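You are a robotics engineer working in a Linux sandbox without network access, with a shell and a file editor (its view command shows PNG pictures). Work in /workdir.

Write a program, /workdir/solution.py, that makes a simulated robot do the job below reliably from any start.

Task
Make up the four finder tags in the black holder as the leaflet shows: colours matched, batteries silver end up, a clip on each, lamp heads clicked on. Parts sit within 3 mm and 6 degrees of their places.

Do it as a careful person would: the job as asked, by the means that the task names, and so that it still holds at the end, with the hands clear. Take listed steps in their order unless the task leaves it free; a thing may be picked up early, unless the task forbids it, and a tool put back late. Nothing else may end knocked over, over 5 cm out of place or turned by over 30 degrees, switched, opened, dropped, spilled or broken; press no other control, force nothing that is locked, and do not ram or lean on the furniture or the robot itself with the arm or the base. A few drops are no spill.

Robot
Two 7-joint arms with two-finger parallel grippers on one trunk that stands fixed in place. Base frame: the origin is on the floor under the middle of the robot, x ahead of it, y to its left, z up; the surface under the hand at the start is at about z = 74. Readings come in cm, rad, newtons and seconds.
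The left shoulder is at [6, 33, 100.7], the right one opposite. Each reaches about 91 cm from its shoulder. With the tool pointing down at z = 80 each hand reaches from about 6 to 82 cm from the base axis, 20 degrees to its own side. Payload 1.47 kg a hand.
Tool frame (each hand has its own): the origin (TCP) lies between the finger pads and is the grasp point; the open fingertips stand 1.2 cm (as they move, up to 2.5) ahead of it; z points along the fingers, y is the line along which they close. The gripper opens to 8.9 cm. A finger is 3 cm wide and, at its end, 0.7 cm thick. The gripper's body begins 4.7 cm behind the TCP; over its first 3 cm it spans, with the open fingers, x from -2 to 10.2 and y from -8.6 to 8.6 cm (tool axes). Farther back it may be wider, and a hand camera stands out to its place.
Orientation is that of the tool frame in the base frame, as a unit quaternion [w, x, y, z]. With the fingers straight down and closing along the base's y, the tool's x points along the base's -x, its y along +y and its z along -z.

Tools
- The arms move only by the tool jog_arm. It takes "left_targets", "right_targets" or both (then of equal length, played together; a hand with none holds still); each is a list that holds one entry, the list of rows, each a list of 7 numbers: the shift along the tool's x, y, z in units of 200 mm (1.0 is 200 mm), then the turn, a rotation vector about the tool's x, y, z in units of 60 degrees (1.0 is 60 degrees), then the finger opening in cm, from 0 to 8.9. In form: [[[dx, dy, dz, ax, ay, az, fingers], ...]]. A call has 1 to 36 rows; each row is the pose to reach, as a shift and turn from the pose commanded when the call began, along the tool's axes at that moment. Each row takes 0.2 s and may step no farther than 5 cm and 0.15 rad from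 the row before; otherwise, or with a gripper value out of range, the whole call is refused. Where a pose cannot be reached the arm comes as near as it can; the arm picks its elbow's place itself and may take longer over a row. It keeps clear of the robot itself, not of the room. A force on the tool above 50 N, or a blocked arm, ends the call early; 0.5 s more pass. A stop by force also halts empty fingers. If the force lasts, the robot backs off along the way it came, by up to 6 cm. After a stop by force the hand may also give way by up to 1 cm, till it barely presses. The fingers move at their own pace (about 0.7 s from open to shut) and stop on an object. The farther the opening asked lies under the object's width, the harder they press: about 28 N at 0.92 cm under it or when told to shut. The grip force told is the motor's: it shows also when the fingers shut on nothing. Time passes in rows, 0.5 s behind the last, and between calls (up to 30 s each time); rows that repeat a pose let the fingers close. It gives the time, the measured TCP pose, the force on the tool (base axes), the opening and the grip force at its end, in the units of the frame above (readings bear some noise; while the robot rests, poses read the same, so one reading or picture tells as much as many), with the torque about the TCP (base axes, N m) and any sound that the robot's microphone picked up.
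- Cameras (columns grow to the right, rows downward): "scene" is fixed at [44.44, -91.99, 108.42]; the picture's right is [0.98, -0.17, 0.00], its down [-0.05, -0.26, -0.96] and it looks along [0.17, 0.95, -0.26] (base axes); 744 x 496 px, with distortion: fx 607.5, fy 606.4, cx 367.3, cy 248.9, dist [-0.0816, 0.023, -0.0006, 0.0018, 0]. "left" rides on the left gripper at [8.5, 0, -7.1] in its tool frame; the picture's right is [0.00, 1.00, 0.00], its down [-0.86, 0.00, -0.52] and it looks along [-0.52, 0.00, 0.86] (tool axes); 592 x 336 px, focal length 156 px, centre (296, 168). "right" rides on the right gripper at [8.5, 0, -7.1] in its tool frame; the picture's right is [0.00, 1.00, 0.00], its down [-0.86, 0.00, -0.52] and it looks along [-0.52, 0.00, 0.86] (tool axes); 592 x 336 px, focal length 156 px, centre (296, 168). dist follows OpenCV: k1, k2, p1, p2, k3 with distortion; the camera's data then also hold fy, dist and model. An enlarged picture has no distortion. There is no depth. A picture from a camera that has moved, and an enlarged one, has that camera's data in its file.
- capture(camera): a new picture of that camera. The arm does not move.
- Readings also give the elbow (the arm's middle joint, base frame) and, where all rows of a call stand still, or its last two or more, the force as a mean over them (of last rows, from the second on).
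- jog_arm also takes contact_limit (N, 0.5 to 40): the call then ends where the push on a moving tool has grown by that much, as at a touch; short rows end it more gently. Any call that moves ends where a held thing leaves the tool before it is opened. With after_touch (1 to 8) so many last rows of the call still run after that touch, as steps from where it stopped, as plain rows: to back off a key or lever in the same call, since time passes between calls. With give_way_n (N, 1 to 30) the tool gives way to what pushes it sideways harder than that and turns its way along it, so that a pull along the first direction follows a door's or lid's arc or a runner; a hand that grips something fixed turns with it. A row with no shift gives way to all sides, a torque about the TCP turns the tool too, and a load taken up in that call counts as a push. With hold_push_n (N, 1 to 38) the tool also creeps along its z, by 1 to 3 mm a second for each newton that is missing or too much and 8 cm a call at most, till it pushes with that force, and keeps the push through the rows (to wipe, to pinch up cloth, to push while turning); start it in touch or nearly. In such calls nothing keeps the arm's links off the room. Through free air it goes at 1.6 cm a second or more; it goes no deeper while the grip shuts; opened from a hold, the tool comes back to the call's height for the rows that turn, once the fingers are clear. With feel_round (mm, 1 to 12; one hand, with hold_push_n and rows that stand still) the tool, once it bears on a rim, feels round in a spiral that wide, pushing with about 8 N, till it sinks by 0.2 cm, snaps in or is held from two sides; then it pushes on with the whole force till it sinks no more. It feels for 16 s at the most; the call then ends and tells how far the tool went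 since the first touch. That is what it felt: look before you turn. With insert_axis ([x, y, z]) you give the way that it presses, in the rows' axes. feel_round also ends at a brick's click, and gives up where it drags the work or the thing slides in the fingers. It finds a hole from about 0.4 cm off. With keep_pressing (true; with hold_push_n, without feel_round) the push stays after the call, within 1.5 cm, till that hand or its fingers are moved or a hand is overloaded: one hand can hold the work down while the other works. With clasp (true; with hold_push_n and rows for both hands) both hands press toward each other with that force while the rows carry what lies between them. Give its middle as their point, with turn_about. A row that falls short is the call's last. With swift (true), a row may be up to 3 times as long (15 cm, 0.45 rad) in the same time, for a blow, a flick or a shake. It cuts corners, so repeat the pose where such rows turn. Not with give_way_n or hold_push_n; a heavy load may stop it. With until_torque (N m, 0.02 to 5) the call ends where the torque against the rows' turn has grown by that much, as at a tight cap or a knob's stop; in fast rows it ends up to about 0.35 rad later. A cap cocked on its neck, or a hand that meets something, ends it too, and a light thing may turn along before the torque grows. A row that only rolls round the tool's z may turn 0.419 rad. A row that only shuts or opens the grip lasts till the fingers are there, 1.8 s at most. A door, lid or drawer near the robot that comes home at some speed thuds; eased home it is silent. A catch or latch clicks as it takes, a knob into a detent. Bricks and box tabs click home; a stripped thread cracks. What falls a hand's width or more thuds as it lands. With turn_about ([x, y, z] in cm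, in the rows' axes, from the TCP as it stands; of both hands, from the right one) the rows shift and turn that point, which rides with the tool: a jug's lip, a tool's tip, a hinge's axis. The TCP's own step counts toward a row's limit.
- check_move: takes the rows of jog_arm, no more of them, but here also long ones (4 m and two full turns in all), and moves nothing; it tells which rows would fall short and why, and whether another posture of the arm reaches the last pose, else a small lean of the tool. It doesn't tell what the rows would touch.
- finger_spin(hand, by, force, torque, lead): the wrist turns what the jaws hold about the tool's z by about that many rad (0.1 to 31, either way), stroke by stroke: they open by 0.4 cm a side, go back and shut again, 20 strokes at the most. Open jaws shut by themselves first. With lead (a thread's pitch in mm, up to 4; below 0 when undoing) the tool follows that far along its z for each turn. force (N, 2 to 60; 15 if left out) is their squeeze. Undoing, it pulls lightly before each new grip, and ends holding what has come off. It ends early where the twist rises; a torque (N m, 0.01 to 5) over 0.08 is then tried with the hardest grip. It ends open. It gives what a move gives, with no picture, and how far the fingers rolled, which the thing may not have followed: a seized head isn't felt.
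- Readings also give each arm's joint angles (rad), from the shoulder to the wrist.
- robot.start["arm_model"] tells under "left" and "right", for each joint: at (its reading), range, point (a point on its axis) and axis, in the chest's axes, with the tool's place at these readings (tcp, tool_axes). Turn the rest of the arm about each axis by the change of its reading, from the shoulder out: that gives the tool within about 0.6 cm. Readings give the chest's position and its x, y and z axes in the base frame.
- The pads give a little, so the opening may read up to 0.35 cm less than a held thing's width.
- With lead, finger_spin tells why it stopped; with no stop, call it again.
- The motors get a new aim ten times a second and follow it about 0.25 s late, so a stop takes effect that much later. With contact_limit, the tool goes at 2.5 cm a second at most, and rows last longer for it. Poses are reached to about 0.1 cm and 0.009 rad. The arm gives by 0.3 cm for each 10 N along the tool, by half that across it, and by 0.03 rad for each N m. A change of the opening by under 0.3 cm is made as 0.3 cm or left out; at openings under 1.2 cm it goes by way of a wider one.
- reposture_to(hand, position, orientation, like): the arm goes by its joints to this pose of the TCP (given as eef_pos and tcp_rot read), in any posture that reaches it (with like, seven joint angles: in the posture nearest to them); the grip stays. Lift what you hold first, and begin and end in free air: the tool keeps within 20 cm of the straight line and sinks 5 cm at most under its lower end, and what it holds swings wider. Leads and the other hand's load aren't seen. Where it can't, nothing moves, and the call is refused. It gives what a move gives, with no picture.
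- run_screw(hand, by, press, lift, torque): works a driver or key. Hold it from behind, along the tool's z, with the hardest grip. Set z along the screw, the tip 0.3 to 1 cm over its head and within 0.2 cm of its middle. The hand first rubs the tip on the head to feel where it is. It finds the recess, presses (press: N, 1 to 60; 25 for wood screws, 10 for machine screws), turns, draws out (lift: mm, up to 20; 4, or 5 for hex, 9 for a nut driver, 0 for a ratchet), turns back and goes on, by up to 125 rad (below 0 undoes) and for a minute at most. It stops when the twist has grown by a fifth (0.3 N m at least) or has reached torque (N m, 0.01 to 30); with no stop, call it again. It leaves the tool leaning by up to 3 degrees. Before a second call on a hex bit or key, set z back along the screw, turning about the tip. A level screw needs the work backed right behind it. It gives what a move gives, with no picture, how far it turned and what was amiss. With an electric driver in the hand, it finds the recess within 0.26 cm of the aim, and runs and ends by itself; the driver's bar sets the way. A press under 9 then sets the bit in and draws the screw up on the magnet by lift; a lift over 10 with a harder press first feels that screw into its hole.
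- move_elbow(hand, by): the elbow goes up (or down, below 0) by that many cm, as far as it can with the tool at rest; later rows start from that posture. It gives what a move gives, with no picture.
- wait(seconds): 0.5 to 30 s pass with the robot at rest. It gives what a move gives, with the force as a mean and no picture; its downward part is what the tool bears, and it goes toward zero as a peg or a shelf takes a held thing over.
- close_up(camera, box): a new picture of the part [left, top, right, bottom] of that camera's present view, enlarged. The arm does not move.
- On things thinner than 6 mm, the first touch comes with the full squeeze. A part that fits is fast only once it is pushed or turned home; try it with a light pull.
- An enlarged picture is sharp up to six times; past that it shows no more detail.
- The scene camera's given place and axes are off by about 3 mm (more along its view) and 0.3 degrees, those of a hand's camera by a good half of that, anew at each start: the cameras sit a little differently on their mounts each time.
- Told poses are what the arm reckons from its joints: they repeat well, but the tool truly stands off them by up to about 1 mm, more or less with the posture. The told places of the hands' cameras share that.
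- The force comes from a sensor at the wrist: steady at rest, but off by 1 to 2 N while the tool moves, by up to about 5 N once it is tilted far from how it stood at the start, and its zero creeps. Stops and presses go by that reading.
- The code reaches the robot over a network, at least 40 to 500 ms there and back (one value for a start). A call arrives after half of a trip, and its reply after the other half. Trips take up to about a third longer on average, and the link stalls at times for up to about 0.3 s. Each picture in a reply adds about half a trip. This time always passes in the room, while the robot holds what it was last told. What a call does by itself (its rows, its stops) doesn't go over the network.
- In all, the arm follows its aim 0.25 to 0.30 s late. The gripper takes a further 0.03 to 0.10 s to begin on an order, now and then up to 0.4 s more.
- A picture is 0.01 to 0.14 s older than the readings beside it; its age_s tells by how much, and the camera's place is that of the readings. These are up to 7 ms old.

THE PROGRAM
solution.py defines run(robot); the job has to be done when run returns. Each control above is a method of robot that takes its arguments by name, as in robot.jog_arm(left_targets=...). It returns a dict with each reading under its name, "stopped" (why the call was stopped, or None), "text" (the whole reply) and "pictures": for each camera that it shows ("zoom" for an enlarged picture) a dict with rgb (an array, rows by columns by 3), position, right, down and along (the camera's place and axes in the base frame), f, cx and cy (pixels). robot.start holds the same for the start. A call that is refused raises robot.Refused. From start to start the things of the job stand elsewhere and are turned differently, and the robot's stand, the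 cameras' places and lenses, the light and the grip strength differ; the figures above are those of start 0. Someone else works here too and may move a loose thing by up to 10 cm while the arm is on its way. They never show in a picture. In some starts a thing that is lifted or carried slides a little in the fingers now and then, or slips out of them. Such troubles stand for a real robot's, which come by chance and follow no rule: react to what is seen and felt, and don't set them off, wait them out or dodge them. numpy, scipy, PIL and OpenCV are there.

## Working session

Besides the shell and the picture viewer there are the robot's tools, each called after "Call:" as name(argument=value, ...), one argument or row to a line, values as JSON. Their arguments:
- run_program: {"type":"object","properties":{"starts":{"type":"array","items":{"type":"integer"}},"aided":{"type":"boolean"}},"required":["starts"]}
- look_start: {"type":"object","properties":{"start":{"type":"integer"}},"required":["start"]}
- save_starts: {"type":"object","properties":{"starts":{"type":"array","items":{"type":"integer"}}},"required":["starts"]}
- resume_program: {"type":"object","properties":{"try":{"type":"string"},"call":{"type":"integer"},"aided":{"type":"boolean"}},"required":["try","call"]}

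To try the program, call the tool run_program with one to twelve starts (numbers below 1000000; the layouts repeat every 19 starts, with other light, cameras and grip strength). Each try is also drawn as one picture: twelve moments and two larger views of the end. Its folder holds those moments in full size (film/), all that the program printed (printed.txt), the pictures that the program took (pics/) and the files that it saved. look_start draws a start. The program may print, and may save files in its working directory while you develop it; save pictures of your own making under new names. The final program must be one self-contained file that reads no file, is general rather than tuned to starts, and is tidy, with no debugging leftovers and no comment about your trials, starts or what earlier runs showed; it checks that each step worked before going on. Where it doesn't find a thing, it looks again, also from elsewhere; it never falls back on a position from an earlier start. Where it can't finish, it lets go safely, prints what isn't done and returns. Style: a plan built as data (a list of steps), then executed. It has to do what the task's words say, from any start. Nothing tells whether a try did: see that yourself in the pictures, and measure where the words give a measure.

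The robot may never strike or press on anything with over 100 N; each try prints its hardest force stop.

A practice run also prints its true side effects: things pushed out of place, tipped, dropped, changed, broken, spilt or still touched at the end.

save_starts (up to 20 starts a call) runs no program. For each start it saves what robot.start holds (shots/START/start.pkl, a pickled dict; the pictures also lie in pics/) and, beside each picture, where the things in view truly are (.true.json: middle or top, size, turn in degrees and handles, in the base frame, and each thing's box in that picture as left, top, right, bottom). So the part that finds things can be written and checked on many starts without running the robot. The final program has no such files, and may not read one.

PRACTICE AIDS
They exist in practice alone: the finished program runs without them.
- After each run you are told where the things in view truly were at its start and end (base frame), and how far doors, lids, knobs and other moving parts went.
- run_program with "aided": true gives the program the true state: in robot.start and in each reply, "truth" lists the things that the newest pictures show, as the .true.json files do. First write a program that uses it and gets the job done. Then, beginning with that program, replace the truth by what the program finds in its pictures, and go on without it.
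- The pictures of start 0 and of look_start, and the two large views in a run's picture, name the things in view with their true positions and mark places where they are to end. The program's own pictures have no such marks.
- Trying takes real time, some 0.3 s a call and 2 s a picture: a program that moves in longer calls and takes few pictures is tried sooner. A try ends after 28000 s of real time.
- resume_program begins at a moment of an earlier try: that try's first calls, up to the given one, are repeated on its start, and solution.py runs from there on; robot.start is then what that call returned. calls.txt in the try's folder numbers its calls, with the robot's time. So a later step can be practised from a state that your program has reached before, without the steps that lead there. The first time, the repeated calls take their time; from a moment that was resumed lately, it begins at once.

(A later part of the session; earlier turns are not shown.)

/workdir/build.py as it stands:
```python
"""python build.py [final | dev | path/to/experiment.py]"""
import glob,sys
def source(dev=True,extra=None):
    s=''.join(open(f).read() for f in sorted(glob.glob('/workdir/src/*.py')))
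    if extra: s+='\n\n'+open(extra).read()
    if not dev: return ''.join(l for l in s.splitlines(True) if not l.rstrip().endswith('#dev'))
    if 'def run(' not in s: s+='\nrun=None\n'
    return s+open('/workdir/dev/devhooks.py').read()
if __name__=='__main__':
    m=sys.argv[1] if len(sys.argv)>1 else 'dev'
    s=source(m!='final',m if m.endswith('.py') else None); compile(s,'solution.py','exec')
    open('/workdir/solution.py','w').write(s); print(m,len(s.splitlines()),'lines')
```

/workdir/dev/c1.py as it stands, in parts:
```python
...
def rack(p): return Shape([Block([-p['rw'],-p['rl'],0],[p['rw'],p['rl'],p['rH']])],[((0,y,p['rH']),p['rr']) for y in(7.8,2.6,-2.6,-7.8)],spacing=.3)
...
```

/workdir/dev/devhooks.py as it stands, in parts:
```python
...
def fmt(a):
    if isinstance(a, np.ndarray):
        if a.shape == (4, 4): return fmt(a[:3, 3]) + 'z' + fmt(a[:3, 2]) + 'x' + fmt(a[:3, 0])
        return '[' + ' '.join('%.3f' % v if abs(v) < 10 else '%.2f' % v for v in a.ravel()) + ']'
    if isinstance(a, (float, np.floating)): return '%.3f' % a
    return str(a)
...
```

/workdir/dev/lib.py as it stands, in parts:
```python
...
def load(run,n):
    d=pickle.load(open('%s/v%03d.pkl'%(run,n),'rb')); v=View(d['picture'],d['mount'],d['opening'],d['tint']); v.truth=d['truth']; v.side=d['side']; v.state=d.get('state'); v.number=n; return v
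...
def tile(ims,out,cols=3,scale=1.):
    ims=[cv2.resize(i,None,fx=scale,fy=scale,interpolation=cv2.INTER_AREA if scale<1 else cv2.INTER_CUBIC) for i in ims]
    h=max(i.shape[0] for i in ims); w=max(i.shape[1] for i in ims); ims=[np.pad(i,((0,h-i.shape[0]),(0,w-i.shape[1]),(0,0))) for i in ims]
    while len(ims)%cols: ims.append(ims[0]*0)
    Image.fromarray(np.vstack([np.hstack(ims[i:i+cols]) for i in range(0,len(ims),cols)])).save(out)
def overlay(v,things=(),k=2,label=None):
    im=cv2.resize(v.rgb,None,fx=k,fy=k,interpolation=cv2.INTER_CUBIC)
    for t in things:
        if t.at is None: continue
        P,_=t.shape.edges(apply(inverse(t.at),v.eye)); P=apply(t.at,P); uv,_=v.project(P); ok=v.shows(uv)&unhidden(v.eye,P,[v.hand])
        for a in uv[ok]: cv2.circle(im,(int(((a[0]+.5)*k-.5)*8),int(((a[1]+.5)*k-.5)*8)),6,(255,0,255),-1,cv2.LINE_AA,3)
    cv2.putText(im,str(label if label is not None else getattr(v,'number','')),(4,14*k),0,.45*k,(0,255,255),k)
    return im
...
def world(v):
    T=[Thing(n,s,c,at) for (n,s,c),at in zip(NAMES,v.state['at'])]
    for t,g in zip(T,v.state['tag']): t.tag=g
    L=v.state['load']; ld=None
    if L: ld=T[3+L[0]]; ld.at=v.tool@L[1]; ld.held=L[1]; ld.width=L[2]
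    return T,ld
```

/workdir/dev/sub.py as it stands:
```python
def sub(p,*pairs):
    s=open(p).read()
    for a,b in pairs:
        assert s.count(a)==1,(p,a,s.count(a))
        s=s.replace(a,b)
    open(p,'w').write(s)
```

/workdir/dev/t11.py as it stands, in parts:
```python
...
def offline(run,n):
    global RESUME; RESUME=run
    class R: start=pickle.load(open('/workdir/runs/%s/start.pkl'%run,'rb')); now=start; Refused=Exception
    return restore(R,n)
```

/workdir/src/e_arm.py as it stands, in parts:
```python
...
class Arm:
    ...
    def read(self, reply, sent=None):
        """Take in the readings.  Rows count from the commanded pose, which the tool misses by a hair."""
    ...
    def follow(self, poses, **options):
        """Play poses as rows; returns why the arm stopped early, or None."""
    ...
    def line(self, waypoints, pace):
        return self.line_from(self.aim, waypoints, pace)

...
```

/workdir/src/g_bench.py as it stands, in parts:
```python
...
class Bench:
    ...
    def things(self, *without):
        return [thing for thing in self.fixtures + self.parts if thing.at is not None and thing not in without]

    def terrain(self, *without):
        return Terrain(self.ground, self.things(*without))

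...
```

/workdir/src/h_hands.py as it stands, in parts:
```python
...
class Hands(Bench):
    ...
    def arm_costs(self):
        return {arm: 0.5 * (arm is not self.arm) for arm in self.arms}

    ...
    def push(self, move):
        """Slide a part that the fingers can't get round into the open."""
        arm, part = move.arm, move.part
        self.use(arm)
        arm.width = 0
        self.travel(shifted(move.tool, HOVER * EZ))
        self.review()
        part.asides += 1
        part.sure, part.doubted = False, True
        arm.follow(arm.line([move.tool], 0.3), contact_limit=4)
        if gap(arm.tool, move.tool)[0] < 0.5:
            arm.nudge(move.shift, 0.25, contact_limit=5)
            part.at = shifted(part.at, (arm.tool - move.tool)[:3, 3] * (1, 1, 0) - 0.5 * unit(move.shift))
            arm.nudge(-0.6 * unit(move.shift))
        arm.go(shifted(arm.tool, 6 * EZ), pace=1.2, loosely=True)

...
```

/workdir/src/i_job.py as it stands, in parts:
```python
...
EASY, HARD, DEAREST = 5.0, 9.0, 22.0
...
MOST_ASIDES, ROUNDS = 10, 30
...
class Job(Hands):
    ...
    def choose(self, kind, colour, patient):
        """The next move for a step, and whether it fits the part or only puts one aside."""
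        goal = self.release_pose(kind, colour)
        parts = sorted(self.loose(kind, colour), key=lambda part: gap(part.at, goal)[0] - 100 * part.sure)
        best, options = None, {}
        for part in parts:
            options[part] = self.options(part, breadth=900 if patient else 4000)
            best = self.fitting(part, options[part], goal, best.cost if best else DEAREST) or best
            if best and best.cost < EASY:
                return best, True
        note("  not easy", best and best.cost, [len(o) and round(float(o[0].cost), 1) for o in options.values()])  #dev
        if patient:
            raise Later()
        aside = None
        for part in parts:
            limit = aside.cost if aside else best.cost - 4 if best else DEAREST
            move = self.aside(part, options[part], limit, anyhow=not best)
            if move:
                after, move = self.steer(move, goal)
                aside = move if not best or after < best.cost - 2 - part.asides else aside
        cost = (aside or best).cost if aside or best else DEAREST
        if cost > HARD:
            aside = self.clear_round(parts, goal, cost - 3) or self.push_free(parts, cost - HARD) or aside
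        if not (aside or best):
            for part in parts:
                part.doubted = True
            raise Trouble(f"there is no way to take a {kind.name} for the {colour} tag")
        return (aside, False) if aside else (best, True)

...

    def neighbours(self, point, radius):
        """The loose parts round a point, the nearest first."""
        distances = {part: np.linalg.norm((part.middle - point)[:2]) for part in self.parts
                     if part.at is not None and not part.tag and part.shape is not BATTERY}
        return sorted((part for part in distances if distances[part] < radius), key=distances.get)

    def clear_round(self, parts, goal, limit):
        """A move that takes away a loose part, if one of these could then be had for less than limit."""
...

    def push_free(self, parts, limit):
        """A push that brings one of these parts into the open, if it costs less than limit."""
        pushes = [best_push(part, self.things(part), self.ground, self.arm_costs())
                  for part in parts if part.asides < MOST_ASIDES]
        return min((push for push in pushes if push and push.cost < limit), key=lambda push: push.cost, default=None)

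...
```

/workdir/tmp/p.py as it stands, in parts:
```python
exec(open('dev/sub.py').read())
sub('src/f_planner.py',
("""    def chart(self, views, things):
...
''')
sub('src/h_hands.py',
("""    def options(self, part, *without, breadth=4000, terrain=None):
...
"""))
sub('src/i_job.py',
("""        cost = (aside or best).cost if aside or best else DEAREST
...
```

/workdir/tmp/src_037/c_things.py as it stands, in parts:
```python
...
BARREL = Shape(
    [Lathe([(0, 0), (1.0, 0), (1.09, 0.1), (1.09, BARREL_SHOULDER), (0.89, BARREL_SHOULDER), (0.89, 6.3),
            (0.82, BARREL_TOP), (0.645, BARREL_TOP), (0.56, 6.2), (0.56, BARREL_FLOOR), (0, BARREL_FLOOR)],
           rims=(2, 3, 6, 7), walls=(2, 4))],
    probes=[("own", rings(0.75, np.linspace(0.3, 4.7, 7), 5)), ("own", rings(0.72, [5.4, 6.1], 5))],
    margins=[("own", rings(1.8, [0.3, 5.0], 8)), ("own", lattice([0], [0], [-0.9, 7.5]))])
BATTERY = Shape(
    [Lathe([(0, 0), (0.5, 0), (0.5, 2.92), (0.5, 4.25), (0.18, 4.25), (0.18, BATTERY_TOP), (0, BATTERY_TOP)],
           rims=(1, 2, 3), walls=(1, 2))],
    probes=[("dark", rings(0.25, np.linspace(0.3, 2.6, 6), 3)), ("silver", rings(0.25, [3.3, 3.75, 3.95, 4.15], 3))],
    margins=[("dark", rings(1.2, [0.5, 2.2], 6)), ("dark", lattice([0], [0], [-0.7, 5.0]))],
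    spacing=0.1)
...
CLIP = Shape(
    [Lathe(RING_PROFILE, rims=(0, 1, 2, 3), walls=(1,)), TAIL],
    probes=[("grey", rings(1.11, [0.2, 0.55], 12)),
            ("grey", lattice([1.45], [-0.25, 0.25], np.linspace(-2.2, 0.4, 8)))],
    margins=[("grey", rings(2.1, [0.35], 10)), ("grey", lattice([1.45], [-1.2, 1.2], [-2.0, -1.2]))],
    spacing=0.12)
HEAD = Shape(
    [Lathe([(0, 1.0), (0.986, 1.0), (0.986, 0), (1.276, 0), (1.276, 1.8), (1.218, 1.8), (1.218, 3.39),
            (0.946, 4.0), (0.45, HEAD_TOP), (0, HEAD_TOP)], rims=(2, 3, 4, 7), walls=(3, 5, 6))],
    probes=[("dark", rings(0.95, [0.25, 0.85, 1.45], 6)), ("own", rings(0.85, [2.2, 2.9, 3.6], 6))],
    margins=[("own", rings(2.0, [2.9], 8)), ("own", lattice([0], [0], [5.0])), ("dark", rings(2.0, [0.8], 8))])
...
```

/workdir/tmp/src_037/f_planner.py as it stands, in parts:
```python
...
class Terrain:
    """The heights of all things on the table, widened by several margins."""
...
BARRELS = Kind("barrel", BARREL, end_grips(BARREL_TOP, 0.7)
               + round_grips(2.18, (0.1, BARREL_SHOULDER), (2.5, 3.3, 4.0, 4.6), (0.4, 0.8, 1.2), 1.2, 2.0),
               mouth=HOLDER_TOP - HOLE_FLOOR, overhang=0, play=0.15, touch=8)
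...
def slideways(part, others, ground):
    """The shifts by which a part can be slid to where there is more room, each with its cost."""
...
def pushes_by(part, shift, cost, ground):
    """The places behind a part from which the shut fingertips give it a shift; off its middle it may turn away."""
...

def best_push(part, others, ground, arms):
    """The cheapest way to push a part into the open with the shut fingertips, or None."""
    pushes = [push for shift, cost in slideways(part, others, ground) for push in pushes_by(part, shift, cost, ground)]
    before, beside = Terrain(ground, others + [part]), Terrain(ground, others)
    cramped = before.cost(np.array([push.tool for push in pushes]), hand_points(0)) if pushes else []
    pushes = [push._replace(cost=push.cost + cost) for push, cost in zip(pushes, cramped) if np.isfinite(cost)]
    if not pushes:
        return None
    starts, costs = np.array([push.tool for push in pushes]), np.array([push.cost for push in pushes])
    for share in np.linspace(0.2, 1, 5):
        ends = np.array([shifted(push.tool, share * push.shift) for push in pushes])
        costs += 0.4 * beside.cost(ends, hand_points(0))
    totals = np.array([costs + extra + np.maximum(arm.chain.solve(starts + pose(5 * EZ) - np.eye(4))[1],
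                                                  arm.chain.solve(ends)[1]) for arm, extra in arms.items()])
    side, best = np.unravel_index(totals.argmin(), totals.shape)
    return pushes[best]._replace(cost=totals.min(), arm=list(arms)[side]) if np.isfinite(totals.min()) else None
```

Call:
run_program(
  starts=[102,104,107,110,111,112,113,114,115,116],
  aided=true,
)

```text
start 102: the program ran to its end; ended at 1457 s after 730 calls; force stops 0; side effects: none; picture: runs/040_start102/film.png
truly, at the start (base frame, cm): tag barrel middle [55.4, 16.6, 77.2], turned 89.0 degrees; battery middle [61.1, 28.3, 76.7], turned -90.0 degrees; parcel clip middle [79.8, -14.4, 74.4], turned -91.0 degrees; tag barrel middle [52.3, 22.6, 77.2], turned 73.0 degrees; battery middle [61.1, 23.1, 76.7], turned -90.0 degrees; parcel clip middle [54.5, -11.5, 74.4], turned -43.0 degrees; tag barrel middle [47.3, -11.9, 77.2], turned -54.0 degrees; battery middle [61.1, 17.9, 76.7], turned -90.0 degrees; parcel clip middle [47.8, 13.4, 74.4], turned 145.0 degrees; tag barrel middle [54.1, -6.1, 77.2], turned 119.0 degrees; battery middle [61.1, 12.7, 76.7], turned -90.0 degrees; parcel clip middle [66.9, -2.3, 74.4], turned -14.0 degrees; lamp head middle [47.7, -21.2, 75.3], turned -166.0 degrees; lamp head middle [77.0, -19.6, 75.3], turned 10.0 degrees; lamp head middle [66.4, 4.5, 75.3], turned -82.0 degrees; lamp head middle [55.7, 1.3, 75.3], turned -116.0 degrees
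truly, at the end (base frame, cm): tag barrel middle [72.1, 15.3, 77.8], turned 89.0 degrees; parcel clip middle [72.0, 2.9, 78.7], turned -89.0 degrees; tag barrel middle [72.1, 9.1, 77.8], turned 74.0 degrees; parcel clip middle [72.0, 9.1, 78.7], turned -91.0 degrees; tag barrel middle [72.1, 2.9, 77.8], turned -152.0 degrees; parcel clip middle [72.0, 15.3, 78.7], turned -89.0 degrees; tag barrel middle [72.1, -3.2, 77.8], turned 133.0 degrees; parcel clip middle [72.0, -3.2, 78.7], turned -91.0 degrees; lamp head middle [72.1, 15.3, 82.5], turned 127.0 degrees; lamp head middle [72.1, 9.1, 82.5], turned 144.0 degrees; lamp head middle [72.1, 2.9, 82.5], turned -175.0 degrees; lamp head middle [72.1, -3.2, 82.5], turned 89.0 degrees; tag leaflet middle [88.8, 13.1, 87.3], turned -93.0 degrees; green plug middle [52.7, 43.6, 74.5], turned -180.0 degrees
dropped on purpose: green barrel; trying again
dropped on purpose: battery; trying again
dropped on purpose: clip; trying again
the red lamp head has been moved; trying again
dropped on purpose: yellow lamp head; trying again
All four tags are made up.

start 104: the program ran to its end; ended at 1385 s after 656 calls; force stops 0; side effects: none; picture: runs/040_start104/film.png
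truly, at the start (base frame, cm): tag barrel middle [49.7, 4.5, 77.2], turned 86.0 degrees; battery middle [51.1, 23.3, 76.7], turned -90.0 degrees; parcel clip middle [56.2, 13.4, 74.4], turned 102.0 degrees; tag barrel middle [67.8, 18.0, 77.2], turned -160.0 degrees; battery middle [51.1, 18.1, 76.7], turned -90.0 degrees; parcel clip middle [57.8, -11.0, 74.4], turned 24.0 degrees; tag barrel middle [43.9, -9.8, 77.2], turned -88.0 degrees; battery middle [51.1, 12.9, 76.7], turned -90.0 degrees; parcel clip middle [39.6, -1.9, 74.4], turned -46.0 degrees; tag barrel middle [54.8, 32.3, 77.2], turned -29.0 degrees; battery middle [51.1, 7.7, 76.7], turned -90.0 degrees; parcel clip middle [59.0, 8.1, 75.8], turned -42.0 degrees; lamp head middle [42.7, -16.4, 75.3], turned -163.0 degrees; lamp head middle [62.2, -20.2, 75.3], turned -121.0 degrees; lamp head middle [42.9, 11.2, 75.3], turned -158.0 degrees; lamp head middle [55.1, 0.4, 75.3], turned -100.0 degrees
truly, at the end (base frame, cm): tag barrel middle [62.1, 10.3, 77.8], turned -173.0 degrees; parcel clip middle [62.0, 4.1, 78.7], turned -91.0 degrees; tag barrel middle [62.1, 4.1, 77.8], turned -171.0 degrees; parcel clip middle [62.0, -8.3, 78.7], turned -91.0 degrees; tag barrel middle [62.1, -2.1, 77.8], turned -87.0 degrees; parcel clip middle [62.0, 10.3, 78.7], turned -91.0 degrees; tag barrel middle [62.1, -8.3, 77.8], turned -30.0 degrees; parcel clip middle [62.0, -2.1, 78.7], turned -89.0 degrees; lamp head middle [62.1, 10.3, 82.5], turned 75.0 degrees; lamp head middle [62.1, 4.1, 82.5], turned 164.0 degrees; lamp head middle [62.1, -2.1, 82.5], turned 136.0 degrees; lamp head middle [62.1, -8.3, 82.5], turned 180.0 degrees; steel roller middle [55.7, -45.0, 76.4], turned 0.0 degrees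; green plug middle [42.7, 38.6, 74.5], turned -180.0 degrees
dropped on purpose: clip; trying again
dropped on purpose: yellow barrel; trying again
dropped on purpose: battery; trying again
dropped on purpose: green lamp head; trying again
All four tags are made up.

start 107: the program ran to its end; ended at 1347 s after 621 calls; force stops 0; side effects: none; picture: runs/040_start107/film.png
truly, at the start (base frame, cm): tag barrel middle [42.1, 25.8, 77.2], turned 83.0 degrees; battery middle [46.1, 13.3, 76.7], turned -90.0 degrees; parcel clip middle [49.8, -9.5, 74.4], turned -109.0 degrees; tag barrel middle [41.5, -5.3, 77.2], turned -7.0 degrees; battery middle [46.1, 8.1, 76.7], turned -90.0 degrees; parcel clip middle [39.2, -33.8, 74.4], turned -88.0 degrees; tag barrel middle [50.3, -14.7, 77.2], turned 122.0 degrees; battery middle [46.1, 2.9, 76.7], turned -90.0 degrees; parcel clip middle [51.7, -28.0, 74.4], turned 143.0 degrees; tag barrel middle [41.7, 20.3, 77.2], turned 59.0 degrees; battery middle [46.1, -2.3, 76.7], turned -90.0 degrees; parcel clip middle [58.2, -29.6, 74.4], turned -5.0 degrees; lamp head middle [34.3, -19.6, 75.3], turned -129.0 degrees; lamp head middle [33.6, -25.9, 75.3], turned 93.0 degrees; lamp head middle [34.0, 0.7, 75.3], turned -40.0 degrees; lamp head middle [39.7, -13.5, 75.3], turned 154.0 degrees
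truly, at the end (base frame, cm): tag barrel middle [57.1, 0.3, 77.8], turned 83.0 degrees; parcel clip middle [56.9, 0.3, 78.7], turned -91.0 degrees; tag barrel middle [57.1, -5.9, 77.8], turned -8.0 degrees; parcel clip middle [57.0, -18.3, 78.7], turned -88.0 degrees; tag barrel middle [57.1, -12.1, 77.8], turned 122.0 degrees; parcel clip middle [57.0, -12.2, 78.7], turned -90.0 degrees; tag barrel middle [57.1, -18.3, 77.8], turned -6.0 degrees; parcel clip middle [57.0, -5.9, 78.7], turned -89.0 degrees; lamp head middle [57.0, 0.3, 82.6], turned -151.0 degrees; lamp head middle [57.1, -5.9, 82.5], turned -135.0 degrees; lamp head middle [57.1, -12.1, 82.5], turned -150.0 degrees; lamp head middle [57.1, -18.3, 82.5], turned 93.0 degrees; white plug middle [33.6, 38.0, 74.5], turned -180.0 degrees; yellow plug middle [41.8, 42.7, 74.6], turned -180.0 degrees; red plug middle [50.0, 41.8, 74.6], turned -180.0 degrees; green plug middle [37.7, 28.6, 74.5], turned -180.0 degrees
dropped on purpose: blue barrel; trying again
dropped on purpose: battery; trying again
dropped on purpose: clip; trying again
the blue lamp head has been moved; trying again
dropped on purpose: blue lamp head; trying again
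All four tags are made up.

start 110: the program ran to its end; ended at 1776 s after 827 calls; force stops 0; side effects: finder head0 on the floor; picture: runs/040_start110/film.png
truly, at the start (base frame, cm): tag barrel middle [40.8, -8.2, 77.2], turned 69.0 degrees; battery middle [46.1, 8.3, 76.7], turned -90.0 degrees; parcel clip middle [32.8, -28.1, 74.4], turned 147.0 degrees; tag barrel middle [38.8, 11.0, 77.2], turned 180.0 degrees; battery middle [46.1, 3.1, 76.7], turned -90.0 degrees; parcel clip middle [54.3, -33.8, 74.4], turned -109.0 degrees; tag barrel middle [45.2, 18.7, 77.2], turned -167.0 degrees; battery middle [46.1, -2.1, 76.7], turned -90.0 degrees; parcel clip middle [39.7, -40.7, 74.4], turned 3.0 degrees; tag barrel middle [65.0, 11.1, 77.2], turned -40.0 degrees; battery middle [46.1, -7.3, 76.7], turned -90.0 degrees; parcel clip middle [34.5, -21.2, 74.4], turned 75.0 degrees; lamp head middle [32.6, -34.4, 75.3], turned 8.0 degrees; lamp head middle [51.5, -17.0, 75.3], turned -17.0 degrees; lamp head middle [34.5, -13.3, 75.3], turned 175.0 degrees; lamp head middle [42.3, -15.3, 75.3], turned -91.0 degrees
truly, at the end (base frame, cm): tag barrel middle [57.1, -4.7, 77.8], turned 57.0 degrees; parcel clip middle [56.9, -10.9, 78.7], turned -90.0 degrees; tag barrel middle [57.1, -10.9, 77.8], turned 173.0 degrees; parcel clip middle [57.0, -23.3, 78.7], turned -89.0 degrees; tag barrel middle [57.1, -17.1, 77.8], turned -167.0 degrees; parcel clip middle [56.9, -17.1, 78.7], turned -90.0 degrees; tag barrel middle [57.1, -23.3, 77.8], turned -86.0 degrees; battery middle [57.1, -4.7, 79.6], turned -54.0 degrees; parcel clip middle [57.0, -4.7, 78.7], turned -90.0 degrees; lamp head middle [57.1, -10.9, 82.5], turned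 -101.0 degrees; lamp head middle [57.1, -17.1, 82.6], turned -164.0 degrees; lamp head middle [57.1, -23.3, 82.5], turned -179.0 degrees; tag leaflet middle [80.9, -16.3, 87.3], turned -108.0 degrees; white plug middle [33.6, 33.0, 74.5], turned -180.0 degrees; yellow plug middle [41.8, 37.7, 74.6], turned -180.0 degrees; red plug middle [50.0, 36.8, 74.6], turned -180.0 degrees
dropped on purpose: red barrel; trying again
dropped on purpose: battery; trying again
dropped on purpose: clip; trying again
dropped on purpose: red lamp head; trying again
no lamp head for the red tag is to be seen
no lamp head for the red tag is to be seen
Not done: lamp head of the red tag
cut by the dev guard

start 111: the program ran to its end; ended at 1579 s after 684 calls; force stops 0; side effects: none; picture: runs/040_start111/film.png
truly, at the start (base frame, cm): tag barrel middle [38.5, 14.0, 77.2], turned 71.0 degrees; battery middle [46.1, 23.3, 76.7], turned -90.0 degrees; parcel clip middle [42.5, 19.4, 74.4], turned 3.0 degrees; tag barrel middle [54.3, 25.5, 77.2], turned 119.0 degrees; battery middle [46.1, 18.1, 76.7], turned -90.0 degrees; parcel clip middle [39.1, -16.8, 74.4], turned -60.0 degrees; tag barrel middle [49.1, 10.4, 77.2], turned -81.0 degrees; battery middle [46.1, 12.9, 76.7], turned -90.0 degrees; parcel clip middle [36.1, -7.8, 74.4], turned -61.0 degrees; tag barrel middle [49.6, 3.3, 77.2], turned -10.0 degrees; battery middle [46.1, 7.7, 76.7], turned -90.0 degrees; parcel clip middle [32.0, -23.5, 74.4], turned -83.0 degrees; lamp head middle [50.9, 18.2, 75.3], turned 29.0 degrees; lamp head middle [61.1, -22.2, 75.3], turned -60.0 degrees; lamp head middle [55.0, -18.4, 75.3], turned 103.0 degrees; lamp head middle [40.0, 3.7, 75.3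], turned -100.0 degrees
truly, at the end (base frame, cm): tag barrel middle [57.1, 10.3, 77.8], turned -73.0 degrees; parcel clip middle [57.0, -8.4, 78.7], turned -90.0 degrees; tag barrel middle [57.1, 4.2, 77.8], turned 122.0 degrees; parcel clip middle [57.0, -2.1, 78.7], turned -90.0 degrees; tag barrel middle [57.1, -2.1, 77.8], turned -80.0 degrees; battery middle [57.1, -2.2, 79.6], turned -86.0 degrees; parcel clip middle [57.0, 10.3, 78.7], turned -91.0 degrees; tag barrel middle [57.1, -8.3, 77.8], turned -9.0 degrees; parcel clip middle [57.0, 4.2, 78.7], turned -90.0 degrees; lamp head middle [57.1, 10.3, 82.5], turned -150.0 degrees; lamp head middle [57.1, 4.2, 82.5], turned 167.0 degrees; lamp head middle [57.1, -2.1, 82.5], turned -133.0 degrees; lamp head middle [57.1, -8.3, 82.5], turned -151.0 degrees; white plug middle [33.6, 48.0, 74.5], turned 180.0 degrees; yellow plug middle [41.8, 52.6, 74.6], turned 180.0 degrees; green plug middle [37.7, 38.6, 74.5], turned 180.0 degrees
dropped on purpose: red barrel; trying again
dropped on purpose: battery; trying again
dropped on purpose: clip; trying again
dropped on purpose: green lamp head; trying again
All four tags are made up.

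start 112: the program ran to its end; ended at 1751 s after 805 calls; force stops 0; side effects: none; picture: runs/040_start112/film.png
truly, at the start (base frame, cm): tag barrel middle [47.5, -13.3, 77.2], turned -178.0 degrees; battery middle [46.1, 8.3, 76.7], turned -90.0 degrees; parcel clip middle [38.3, -36.8, 74.4], turned 94.0 degrees; tag barrel middle [55.5, 14.1, 77.2], turned -121.0 degrees; battery middle [46.1, 3.1, 76.7], turned -90.0 degrees; parcel clip middle [47.7, -39.1, 74.6], turned -162.0 degrees; tag barrel middle [37.1, -5.6, 77.2], turned -87.0 degrees; battery middle [46.1, -2.1, 76.7], turned -90.0 degrees; parcel clip middle [50.7, -9.3, 75.2], turned -34.0 degrees; tag barrel middle [48.1, -17.6, 77.2], turned 41.0 degrees; battery middle [46.1, -7.3, 76.7], turned -90.0 degrees; parcel clip middle [37.6, -14.4, 74.4], turned -31.0 degrees; lamp head middle [33.4, -31.8, 75.3], turned -43.0 degrees; lamp head middle [31.3, -40.6, 75.3], turned -44.0 degrees; lamp head middle [35.6, 4.7, 75.3], turned 124.0 degrees; lamp head middle [41.6, -25.6, 75.3], turned 51.0 degrees
truly, at the end (base frame, cm): tag barrel middle [57.1, -4.7, 77.8], turned -177.0 degrees; parcel clip middle [57.0, -17.1, 78.7], turned -89.0 degrees; tag barrel middle [57.1, -10.9, 77.8], turned -121.0 degrees; parcel clip middle [57.0, -10.8, 78.7], turned -90.0 degrees; tag barrel middle [57.1, -17.1, 77.8], turned -87.0 degrees; parcel clip middle [57.0, -23.3, 78.7], turned -91.0 degrees; tag barrel middle [57.1, -23.3, 77.8], turned 3.0 degrees; parcel clip middle [57.0, -4.7, 78.7], turned -91.0 degrees; lamp head middle [57.1, -4.7, 82.5], turned 119.0 degrees; lamp head middle [57.1, -10.9, 82.5], turned 175.0 degrees; lamp head middle [57.1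, -17.1, 82.5], turned -173.0 degrees; lamp head middle [57.1, -23.3, 82.5], turned -116.0 degrees; tag leaflet middle [78.8, -7.1, 87.3], turned -74.0 degrees; white plug middle [33.6, 33.0, 74.5], turned -180.0 degrees; yellow plug middle [41.8, 37.7, 74.6], turned -180.0 degrees; red plug middle [50.0, 36.8, 74.6], turned -180.0 degrees
dropped on purpose: blue barrel; trying again
the holder is not where it was; trying again
dropped on purpose: battery; trying again
dropped on purpose: clip; trying again
dropped on purpose: green lamp head; trying again
All four tags are made up.

start 113: the program ran to its end; ended at 399 s after 215 calls; force stops 0; side effects: finder barrel2 on the floor; picture: runs/040_start113/film.png
truly, at the start (base frame, cm): tag barrel middle [42.2, 0.0, 77.2], turned 102.0 degrees; battery middle [56.1, 8.3, 76.7], turned -90.0 degrees; parcel clip middle [45.5, -18.6, 74.4], turned -178.0 degrees; tag barrel middle [73.7, 11.3, 77.2], turned -77.0 degrees; battery middle [56.1, 3.1, 76.7], turned -90.0 degrees; parcel clip middle [51.0, 5.3, 75.2], turned -169.0 degrees; tag barrel middle [42.8, -25.1, 77.2], turned -8.0 degrees; battery middle [56.1, -2.1, 76.7], turned -90.0 degrees; parcel clip middle [62.6, -35.0, 74.4], turned -55.0 degrees; tag barrel middle [64.7, 3.3, 77.2], turned -165.0 degrees; battery middle [56.1, -7.3, 76.7], turned -90.0 degrees; parcel clip middle [58.5, -15.5, 74.4], turned 176.0 degrees; lamp head middle [45.6, -6.8, 75.3], turned 146.0 degrees; lamp head middle [52.1, -13.4, 75.3], turned 73.0 degrees; lamp head middle [48.3, -31.3, 75.3], turned -80.0 degrees; lamp head middle [44.4, -39.6, 75.3], turned 121.0 degrees
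truly, at the end (base frame, cm): tag barrel middle [67.1, -4.6, 77.8], turned 103.0 degrees; battery middle [56.1, 8.3, 76.7], turned -90.0 degrees; parcel clip middle [45.5, -18.6, 74.4], turned -178.0 degrees; tag barrel middle [67.2, -10.9, 77.8], turned -77.0 degrees; battery middle [56.1, 3.1, 76.7], turned -90.0 degrees; parcel clip middle [51.0, 5.3, 75.2], turned -169.0 degrees; tag barrel middle [36.7, -28.6, 1.1], turned -86.0 degrees; battery middle [56.1, -2.1, 76.7], turned -90.0 degrees; parcel clip middle [62.6, -35.0, 74.4], turned -55.0 degrees; tag barrel middle [67.1, -23.3, 77.8], turned -166.0 degrees; battery middle [67.1, -23.3, 79.6], turned -99.0 degrees; parcel clip middle [58.5, -15.5, 74.4], turned 176.0 degrees; lamp head middle [45.6, -6.8, 75.3], turned 146.0 degrees; lamp head middle [52.1, -13.4, 75.3], turned 73.0 degrees; lamp head middle [48.3, -31.3, 75.3], turned -80.0 degrees; lamp head middle [44.4, -39.6, 75.3], turned 121.0 degrees
dropped on purpose: green barrel; trying again
no barrel for the green tag is to be seen
the green tag is not ready for its battery
Not done: battery of the red tag, clip of the red tag, lamp head of the red tag, battery of the yellow tag, clip of the yellow tag, lamp head of the yellow tag, barrel of the green tag, battery of the green tag, clip of the green tag, lamp head of the green tag, clip of the blue tag, lamp head of the blue tag
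cut by the dev guard

start 114: the program ran to its end; ended at 1171 s after 638 calls; force stops 0; side effects: none; picture: runs/040_start114/film.png
truly, at the start (base frame, cm): tag barrel middle [53.3, 4.1, 77.2], turned -170.0 degrees; battery middle [61.1, 8.3, 76.7], turned -90.0 degrees; parcel clip middle [52.0, -15.2, 74.4], turned 47.0 degrees; tag barrel middle [57.3, -14.7, 77.2], turned 84.0 degrees; battery middle [61.1, 3.1, 76.7], turned -90.0 degrees; parcel clip middle [54.8, -38.1, 74.4], turned -170.0 degrees; tag barrel middle [52.2, -21.5, 77.2], turned 20.0 degrees; battery middle [61.1, -2.1, 76.7], turned -90.0 degrees; parcel clip middle [73.7, -34.4, 74.4], turned -156.0 degrees; tag barrel middle [68.9, 4.3, 77.2], turned -70.0 degrees; battery middle [61.1, -7.3, 76.7], turned -90.0 degrees; parcel clip middle [47.8, -20.2, 74.4], turned -129.0 degrees; lamp head middle [50.4, -7.2, 75.3], turned 26.0 degrees; lamp head middle [63.7, -16.3, 75.3], turned -120.0 degrees; lamp head middle [52.8, -27.7, 75.3], turned 33.0 degrees; lamp head middle [64.5, -10.3, 75.3], turned -158.0 degrees
truly, at the end (base frame, cm): tag barrel middle [72.1, -4.6, 77.8], turned -145.0 degrees; battery middle [72.1, -10.9, 79.6], turned -109.0 degrees; parcel clip middle [72.0, -4.7, 78.7], turned -91.0 degrees; tag barrel middle [72.1, -10.8, 77.8], turned 83.0 degrees; battery middle [72.2, -17.1, 79.6], turned -103.0 degrees; parcel clip middle [72.0, -17.0, 78.7], turned -89.0 degrees; tag barrel middle [72.1, -17.0, 77.8], turned 19.0 degrees; battery middle [72.1, -4.6, 79.6], turned -78.0 degrees; parcel clip middle [72.0, -10.9, 78.7], turned -92.0 degrees; tag barrel middle [72.2, -23.3, 77.8], turned -75.0 degrees; battery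 middle [72.1, -23.3, 79.6], turned -106.0 degrees; parcel clip middle [72.0, -23.3, 78.7], turned -89.0 degrees; lamp head middle [72.1, -4.6, 82.5], turned 136.0 degrees; lamp head middle [72.1, -10.8, 82.5], turned 67.0 degrees; lamp head middle [72.1, -17.0, 82.5], turned -86.0 degrees; lamp head middle [72.2, -23.3, 82.5], turned 141.0 degrees
dropped on purpose: red barrel; trying again
dropped on purpose: battery; trying again
dropped on purpose: clip; trying again
dropped on purpose: yellow lamp head; trying again
All four tags are made up.

start 115: the program ran to its end; ended at 403 s after 165 calls; force stops 0; side effects: none; picture: runs/040_start115/film.png
truly, at the start (base frame, cm): tag barrel middle [67.2, -1.9, 77.2], turned -130.0 degrees; battery middle [61.1, 18.3, 76.7], turned -90.0 degrees; parcel clip middle [66.5, 2.7, 75.2], turned 27.0 degrees; tag barrel middle [64.4, 8.0, 77.2], turned -5.0 degrees; battery middle [61.1, 13.1, 76.7], turned -90.0 degrees; parcel clip middle [46.6, 0.8, 74.4], turned 28.0 degrees; tag barrel middle [63.6, 27.7, 77.2], turned 98.0 degrees; battery middle [61.1, 7.9, 76.7], turned -90.0 degrees; parcel clip middle [52.3, -24.0, 74.4], turned -144.0 degrees; tag barrel middle [48.8, -13.7, 77.2], turned 130.0 degrees; battery middle [61.1, 2.7, 76.7], turned -90.0 degrees; parcel clip middle [63.5, -14.4, 75.7], turned 43.0 degrees; lamp head middle [54.4, 2.3, 75.3], turned -28.0 degrees; lamp head middle [71.0, -22.6, 75.3], turned -40.0 degrees; lamp head middle [52.0, -6.4, 75.3], turned 119.0 degrees; lamp head middle [63.3, -6.9, 75.3], turned -139.0 degrees
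truly, at the end (base frame, cm): tag barrel middle [67.1, 2.1, 75.1], turned 173.0 degrees; battery middle [61.1, 18.3, 76.7], turned -90.0 degrees; parcel clip middle [65.3, 7.4, 75.2], turned -8.0 degrees; tag barrel middle [72.1, -0.9, 77.8], turned -5.0 degrees; battery middle [61.1, 13.1, 76.7], turned -90.0 degrees; parcel clip middle [46.6, 0.8, 74.4], turned 28.0 degrees; tag barrel middle [72.1, -7.1, 77.8], turned 114.0 degrees; battery middle [61.1, 7.9, 76.7], turned -90.0 degrees; parcel clip middle [52.3, -24.0, 74.4], turned -144.0 degrees; tag barrel middle [72.1, -13.3, 77.8], turned 131.0 degrees; battery middle [61.1, 2.7, 76.7], turned -90.0 degrees; parcel clip middle [63.5, -14.4, 75.7], turned 43.0 degrees; lamp head middle [54.4, 2.3, 75.3], turned -28.0 degrees; lamp head middle [71.0, -22.6, 75.3], turned -40.0 degrees; lamp head middle [52.0, -6.4, 75.3], turned 119.0 degrees; lamp head middle [63.3, -6.9, 75.3], turned -139.0 degrees
dropped on purpose: red barrel; trying again
there is no way to take a barrel for the red tag; trying again
there is no way to take a barrel for the red tag; trying again
there is no way to take a barrel for the red tag; trying again
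there is no way to take a barrel for the red tag; trying again
there is no way to take a barrel for the red tag
Not done: barrel of the red tag, battery of the red tag, clip of the red tag, lamp head of the red tag, battery of the yellow tag, clip of the yellow tag, lamp head of the yellow tag, battery of the green tag, clip of the green tag, lamp head of the green tag, battery of the blue tag, clip of the blue tag, lamp head of the blue tag
cut by the dev guard

start 116: the program ran to its end; ended at 1139 s after 626 calls; force stops 0; side effects: none; picture: runs/040_start116/film.png
truly, at the start (base frame, cm): tag barrel middle [53.7, 1.5, 77.2], turned 35.0 degrees; battery middle [51.1, 23.3, 76.7], turned -90.0 degrees; parcel clip middle [42.9, 21.4, 74.4], turned 20.0 degrees; tag barrel middle [48.2, 31.8, 77.2], turned -41.0 degrees; battery middle [51.1, 18.1, 76.7], turned -90.0 degrees; parcel clip middle [62.4, 17.9, 74.4], turned -31.0 degrees; tag barrel middle [67.0, -21.6, 77.2], turned -87.0 degrees; battery middle [51.1, 12.9, 76.7], turned -90.0 degrees; parcel clip middle [36.1, -20.1, 74.4], turned 100.0 degrees; tag barrel middle [57.8, 23.0, 77.2], turned 132.0 degrees; battery middle [51.1, 7.7, 76.7], turned -90.0 degrees; parcel clip middle [56.8, -26.3, 74.4], turned -132.0 degrees; lamp head middle [42.5, -24.0, 75.3], turned 60.0 degrees; lamp head middle [54.7, 6.5, 75.2], turned -31.0 degrees; lamp head middle [44.9, 2.4, 75.3], turned 114.0 degrees; lamp head middle [37.3, -11.7, 75.3], turned 108.0 degrees
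truly, at the end (base frame, cm): tag barrel middle [62.1, 10.4, 77.8], turned 35.0 degrees; parcel clip middle [62.0, 4.0, 78.7], turned -89.0 degrees; tag barrel middle [62.1, 4.1, 77.8], turned -41.0 degrees; parcel clip middle [62.0, 10.3, 78.7], turned -91.0 degrees; tag barrel middle [62.1, -2.1, 77.8], turned -98.0 degrees; parcel clip middle [61.9, -8.3, 78.7], turned -89.0 degrees; tag barrel middle [62.1, -8.3, 77.8], turned 146.0 degrees; parcel clip middle [62.0, -2.2, 78.7], turned -90.0 degrees; lamp head middle [62.1, 10.4, 82.5], turned -152.0 degrees; lamp head middle [62.1, 4.0, 82.6], turned -162.0 degrees; lamp head middle [62.1, -2.1, 82.5], turned -149.0 degrees; lamp head middle [62.1, -8.3, 82.5], turned -32.0 degrees; steel roller middle [55.7, -45.0, 76.4], turned 0.0 degrees; tag leaflet middle [81.1, 5.7, 87.3], turned -106.0 degrees
dropped on purpose: green barrel; trying again
dropped on purpose: battery; trying again
dropped on purpose: clip; trying again
the blue lamp head has been moved; trying again
the right arm was stopped: stopped in row 6 (right hand): the held thing left the tool; the commande; trying again
dropped on purpose: blue lamp head; trying again
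All four tags are made up.
```

```bash
cd /workdir && cp tmp/solution_037.py solution.py; grep -n 'MOVE\|TROUBLE\|inspect\|PUSH\|DROP\|not easy\|HOPELESS\|   view\|near the' runs/040_start115/log.txt | cut -c1-200 | tail -32; grep -c hemmed runs/040*/log.txt; grep -c 'would meet' runs/040*/log.txt
```

```text
227:   view 51 f 370
229:   view 52 f 435
234:   view 53 f 371
248:   view 54 f 460
250:  near the hole clip 22.000
251:  not easy None [0]
252:TROUBLE there is no way to take a barrel for the red tag 
254:   view 55 f 548
258:   view 56 f 494
259:inspect red barrel 0.854 [66.62 -1.109 74.79]z[0.126 0.992 0.027]x[-0.002 -0.027 1.000]
260:  near the hole clip 22.000
261:  not easy None [0]
262:TROUBLE there is no way to take a barrel for the red tag 
264:   view 57 f 585
266:   view 58 f 491
267:inspect red barrel 0.822 [66.60 -1.129 74.85]z[0.134 0.991 0.028]x[-0.002 -0.028 1.000]
268:  near the hole clip 22.000
269:  not easy None [0]
270:TROUBLE there is no way to take a barrel for the red tag 
272:   view 59 f 578
274:   view 60 f 494
275:inspect red barrel 0.811 [66.60 -1.112 74.81]z[0.134 0.991 0.030]x[-0.002 -0.030 1.000]
276:  near the hole clip 22.000
277:  not easy None [0]
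278:TROUBLE there is no way to take a barrel for the red tag 
280:   view 61 f 586
282:   view 62 f 492
283:inspect red barrel 0.815 [66.59 -1.117 74.83]z[0.133 0.991 0.028]x[-0.002 -0.028 1.000]
284:  near the hole clip 22.000
285:  not easy None [0]
286:TROUBLE there is no way to take a barrel for the red tag 
287:HOPELESS there is no way to take a barrel for the red tag
runs/040_start102/log.txt:0
runs/040_start104/log.txt:0
runs/040_start107/log.txt:0
runs/040_start110/log.txt:0
runs/040_start111/log.txt:0
runs/040_start112/log.txt:0
runs/040_start113/log.txt:0
runs/040_start114/log.txt:0
runs/040_start115/log.txt:0
runs/040_start116/log.txt:0
runs/040_start102/log.txt:0
runs/040_start104/log.txt:0
runs/040_start107/log.txt:0
runs/040_start110/log.txt:0
runs/040_start111/log.txt:0
runs/040_start112/log.txt:0
runs/040_start113/log.txt:0
runs/040_start114/log.txt:0
runs/040_start115/log.txt:0
runs/040_start116/log.txt:0
```

```bash
cd /workdir && python - <<'E'
exec(open('/workdir/dev/lib.py').read())
ims=[]
for n in (54,55,56,53):
    v=load('runs/040_start115',n); T,ld=world(v); ims.append(overlay(v,[t for t in T if t.shape in (BARREL,CLIP,HEAD)],k=1))
tile(ims,'tmp/show.png',cols=2)
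for t in T:
    if t.at is not None: print(t.name,t.tag,fmt(t.middle),fmt(t.at))
E
grep -n 'MOVE\|TROUBLE\|inspect\|PUSH\|DROP\|not easy\|HOPELESS\|near the' runs/040_start115/log.txt | cut -c1-200 | head -22
```

```text
holder None [71.99 -4.118 75.16] [71.99 -4.121 73.87]z[0.000 0.003 1.000]x[1.000 0.000 -0.000]
battery rack None [60.99 10.43 74.76] [60.99 10.43 73.85]z[0.000 0.001 1.000]x[1.000 -0.001 -0.000]
peg board None [60.95 -18.54 75.98] [60.95 -18.54 73.83]z[0.001 0.001 1.000]x[-1.000 -0.000 0.001]
red barrel None [67.11 1.978 74.90] [66.56 -1.175 74.91]z[0.171 0.985 -0.001]x[0.000 0.001 1.000]
yellow barrel yellow [72.08 -0.960 77.81] [72.12 -0.974 74.61]z[-0.012 0.004 1.000]x[1.000 0.004 0.012]
green barrel green [71.98 -7.171 77.62] [72.02 -7.197 74.42]z[-0.014 0.008 1.000]x[1.000 -0.001 0.014]
blue barrel None [72.01 -13.42 80.06] [72.01 -13.43 76.86]z[0.000 0.005 1.000]x[1.000 0.000 -0.000]
red lamp head None [54.33 2.307 75.11] [52.43 3.247 75.18]z[0.896 -0.443 -0.030]x[0.027 -0.013 1.000]
yellow lamp head None [70.85 -22.62 75.04] [69.21 -21.27 75.10]z[0.773 -0.634 -0.027]x[0.021 -0.017 1.000]
green lamp head None [51.82 -6.513 75.07] [52.86 -8.360 75.13]z[-0.493 0.869 -0.031]x[-0.015 0.027 1.000]
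blue lamp head None [63.22 -6.935 75.05] [64.83 -5.542 75.12]z[-0.755 -0.656 -0.030]x[-0.022 -0.019 1.000]
battery None [60.99 18.23 76.54] [61.00 18.24 74.34]z[-0.003 -0.005 1.000]x[1.000 0.004 0.003]
battery None [60.98 13.02 76.55] [61.00 13.02 74.35]z[-0.007 -0.001 1.000]x[1.000 0.002 0.007]
battery None [60.96 7.824 76.56] [60.96 7.822 74.36]z[0.001 0.001 1.000]x[1.000 -0.001 -0.001]
battery None [60.97 2.617 76.57] [60.98 2.608 74.37]z[-0.004 0.004 1.000]x[1.000 0.001 0.004]
clip None [52.21 -24.00 74.15] [52.60 -24.54 74.67]z[0.397 -0.549 0.735]x[-0.432 0.595 0.678]
clip None [46.47 0.743 74.18] [46.15 1.332 74.69]z[-0.321 0.597 0.735]x[0.353 -0.645 0.678]
clip None [63.42 -14.52 75.47] [64.15 -14.87 75.26]z[0.895 -0.285 -0.344]x[0.087 0.866 -0.492]
clip None [65.24 7.353 75.13] [65.02 6.540 75.21]z[-0.133 -0.991 -0.001]x[0.810 -0.108 -0.576]
63:inspect clip 0.379 [73.10 29.87 75.40]z[-0.641 0.046 0.766]x[0.687 -0.410 0.600]
69:inspect clip 0.305 [60.75 35.59 74.38]z[-0.072 0.119 -0.990]x[-0.183 -0.978 -0.104]
86:inspect clip 0.356 [87.59 -22.31 75.84]z[-0.518 0.001 -0.855]x[-0.646 -0.656 0.390]
88:MOVE red red barrel right fit 1.073 [66.25 -1.730 79.29]z[0.486 -0.135 -0.863]x[0.835 -0.221 0.505] lean 30.000 0.900 spin 0.000
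107:DROP red barrel 2 [66.21 3.126 84.12]z[0.499 -0.044 -0.865]x[0.863 -0.067 0.501]
108:TROUBLE dropped on purpose: red barrel 
131:inspect clip 0.678 [65.02 6.540 75.21]z[-0.133 -0.991 -0.001]x[0.810 -0.108 -0.576]
132:  near the hole clip 22.000
133:MOVE yellow yellow barrel right fit 1.390 [63.49 8.167 79.28]z[0.479 -0.130 -0.868]x[0.839 -0.224 0.497] lean 30.000 0.900 spin 0.000
167:MOVE green green barrel left fit 1.424 [62.97 28.19 79.05]z[0.240 -0.238 -0.941]x[0.665 -0.666 0.338] lean 20.000 0.900 spin 0.000
209:MOVE blue blue barrel right fit 1.028 [48.67 -13.75 79.07]z[-0.005 -0.000 -1.000]x[0.866 0.500 -0.005] lean 0.000 0.900 spin 0.000
250:  near the hole clip 22.000
251:  not easy None [0]
252:TROUBLE there is no way to take a barrel for the red tag 
259:inspect red barrel 0.854 [66.62 -1.109 74.79]z[0.126 0.992 0.027]x[-0.002 -0.027 1.000]
260:  near the hole clip 22.000
261:  not easy None [0]
262:TROUBLE there is no way to take a barrel for the red tag 
267:inspect red barrel 0.822 [66.60 -1.129 74.85]z[0.134 0.991 0.028]x[-0.002 -0.028 1.000]
268:  near the hole clip 22.000
269:  not easy None [0]
270:TROUBLE there is no way to take a barrel for the red tag 
```

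View /workdir/tmp/show.png

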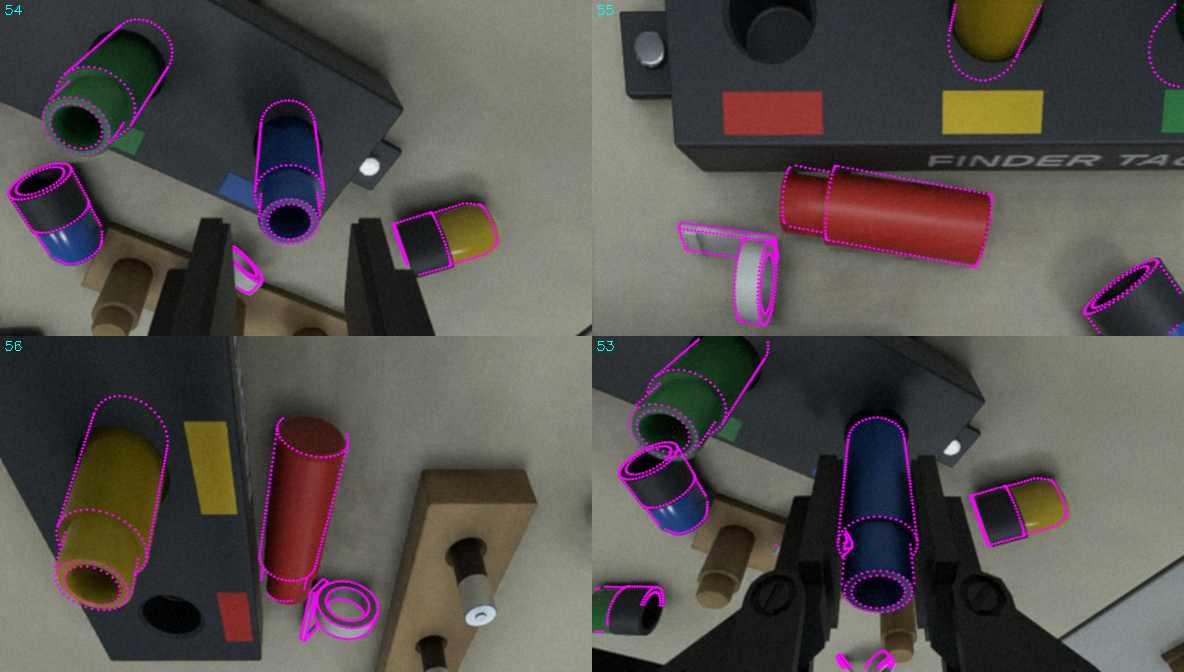

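```bash
cd /workdir && python - <<'E'
exec(open('dev/sub.py').read())
sub('src/f_planner.py',
('''def best_push(part, others, ground, arms):
    """The cheapest way to push a part into the open with the shut fingertips, or None."""
    pushes = [push for shift, cost in slideways(part, others, ground) for push in pushes_by(part, shift, cost, ground)]
    before, beside = Terrain(ground, others + [part]), Terrain(ground, others)
''','''def best_push(part, things, firm, ground, arms):
    """The cheapest way to push a part into the open with the shut fingertips, round the firm things; or None."""
    pushes = [push for shift, cost in slideways(part, firm, ground) for push in pushes_by(part, shift, cost, ground)]
    before, beside = Terrain(ground, things), Terrain(ground, firm)
'''))
sub('src/i_job.py',
('''        if not (aside or best):
            for part in parts:
''','''        if not (aside or best):
            aside = self.push_free(parts, DEAREST, shove=True)
        if not (aside or best):
            for part in parts:
'''),
('''    def neighbours(self, point, radius):
        """The loose parts round a point, the nearest first."""
        distances = {part: np.linalg.norm((part.middle - point)[:2]) for part in self.parts
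                     if part.at is not None and not part.tag and part.shape is not BATTERY}
        return sorted((part for part in distances if distances[part] < radius), key=distances.get)

''',''),
('''    def push_free(self, parts, limit):
        """A push that brings one of these parts into the open, if it costs less than limit."""
        pushes = [best_push(part, self.things(part), self.ground, self.arm_costs())
                  for part in parts if part.asides < MOST_ASIDES]
''','''    def push_free(self, parts, limit, shove=False):
        """A push that brings one of these parts into the open for less than limit; it may shove loose ones along."""
        pushes = []
        for part in parts:
            if part.asides < MOST_ASIDES:
                firm = self.things(part, *self.neighbours(part.middle, 8 if shove else 0))
                pushes.append(best_push(part, self.things(), firm, self.ground, self.arm_costs()))
'''))
sub('src/g_bench.py',
('''    def terrain(self, *without):''','''    def neighbours(self, point, radius):
        """The loose parts round a point, the nearest first; batteries are left to their rack."""
        distances = {part: np.linalg.norm((part.middle - point)[:2]) for part in self.parts
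                     if part.at is not None and not part.tag and part.shape is not BATTERY}
        return sorted((part for part in distances if distances[part] < radius), key=distances.get)

    def terrain(self, *without):'''))
sub('src/h_hands.py',
('''        part.sure, part.doubted = False, True
        arm.follow(arm.line([move.tool], 0.3)''','''        for other in [part] + self.neighbours(part.middle + move.shift / 2, 6.5):
            other.sure, other.doubted = False, True
        arm.follow(arm.line([move.tool], 0.3)'''))
E
python - <<'E'
exec(open('/workdir/dev/t11.py').read())
j=offline('040_start115',62)
for p in j.parts: p.doubted=False
m,f=j.choose(BARRELS,'red',False)
print(type(m).__name__,m.cost,m.part.name,fmt(m.tool),getattr(m,'shift',None))
E
grep -n 'view 55' -B6 runs/040_start115/log.txt | cut -c1-120
```

```text
  not easy None [0]
Push 17.223064708029437 red barrel [66.79 -3.242 76.53]z[0.000 0.000 -1.000]x[0.966 0.259 0.000] [-1.94114284  7.2444437   0.        ]
248-   view 54 f 460
249-verify blue barrel 0.850 [0.026 0.058 0.015] 
250-  near the hole clip 22.000
251-  not easy None [0]
252-TROUBLE there is no way to take a barrel for the red tag 
253-   #146 jog r 7  t 310.100 [57.55, 2.13, 84.46] w 2.960 g 0.000 F [-0.6, 0.6, 0.9] q [0.85, 0.5, -0.23, 1.85, -0.19,
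254:   view 55 f 548
```

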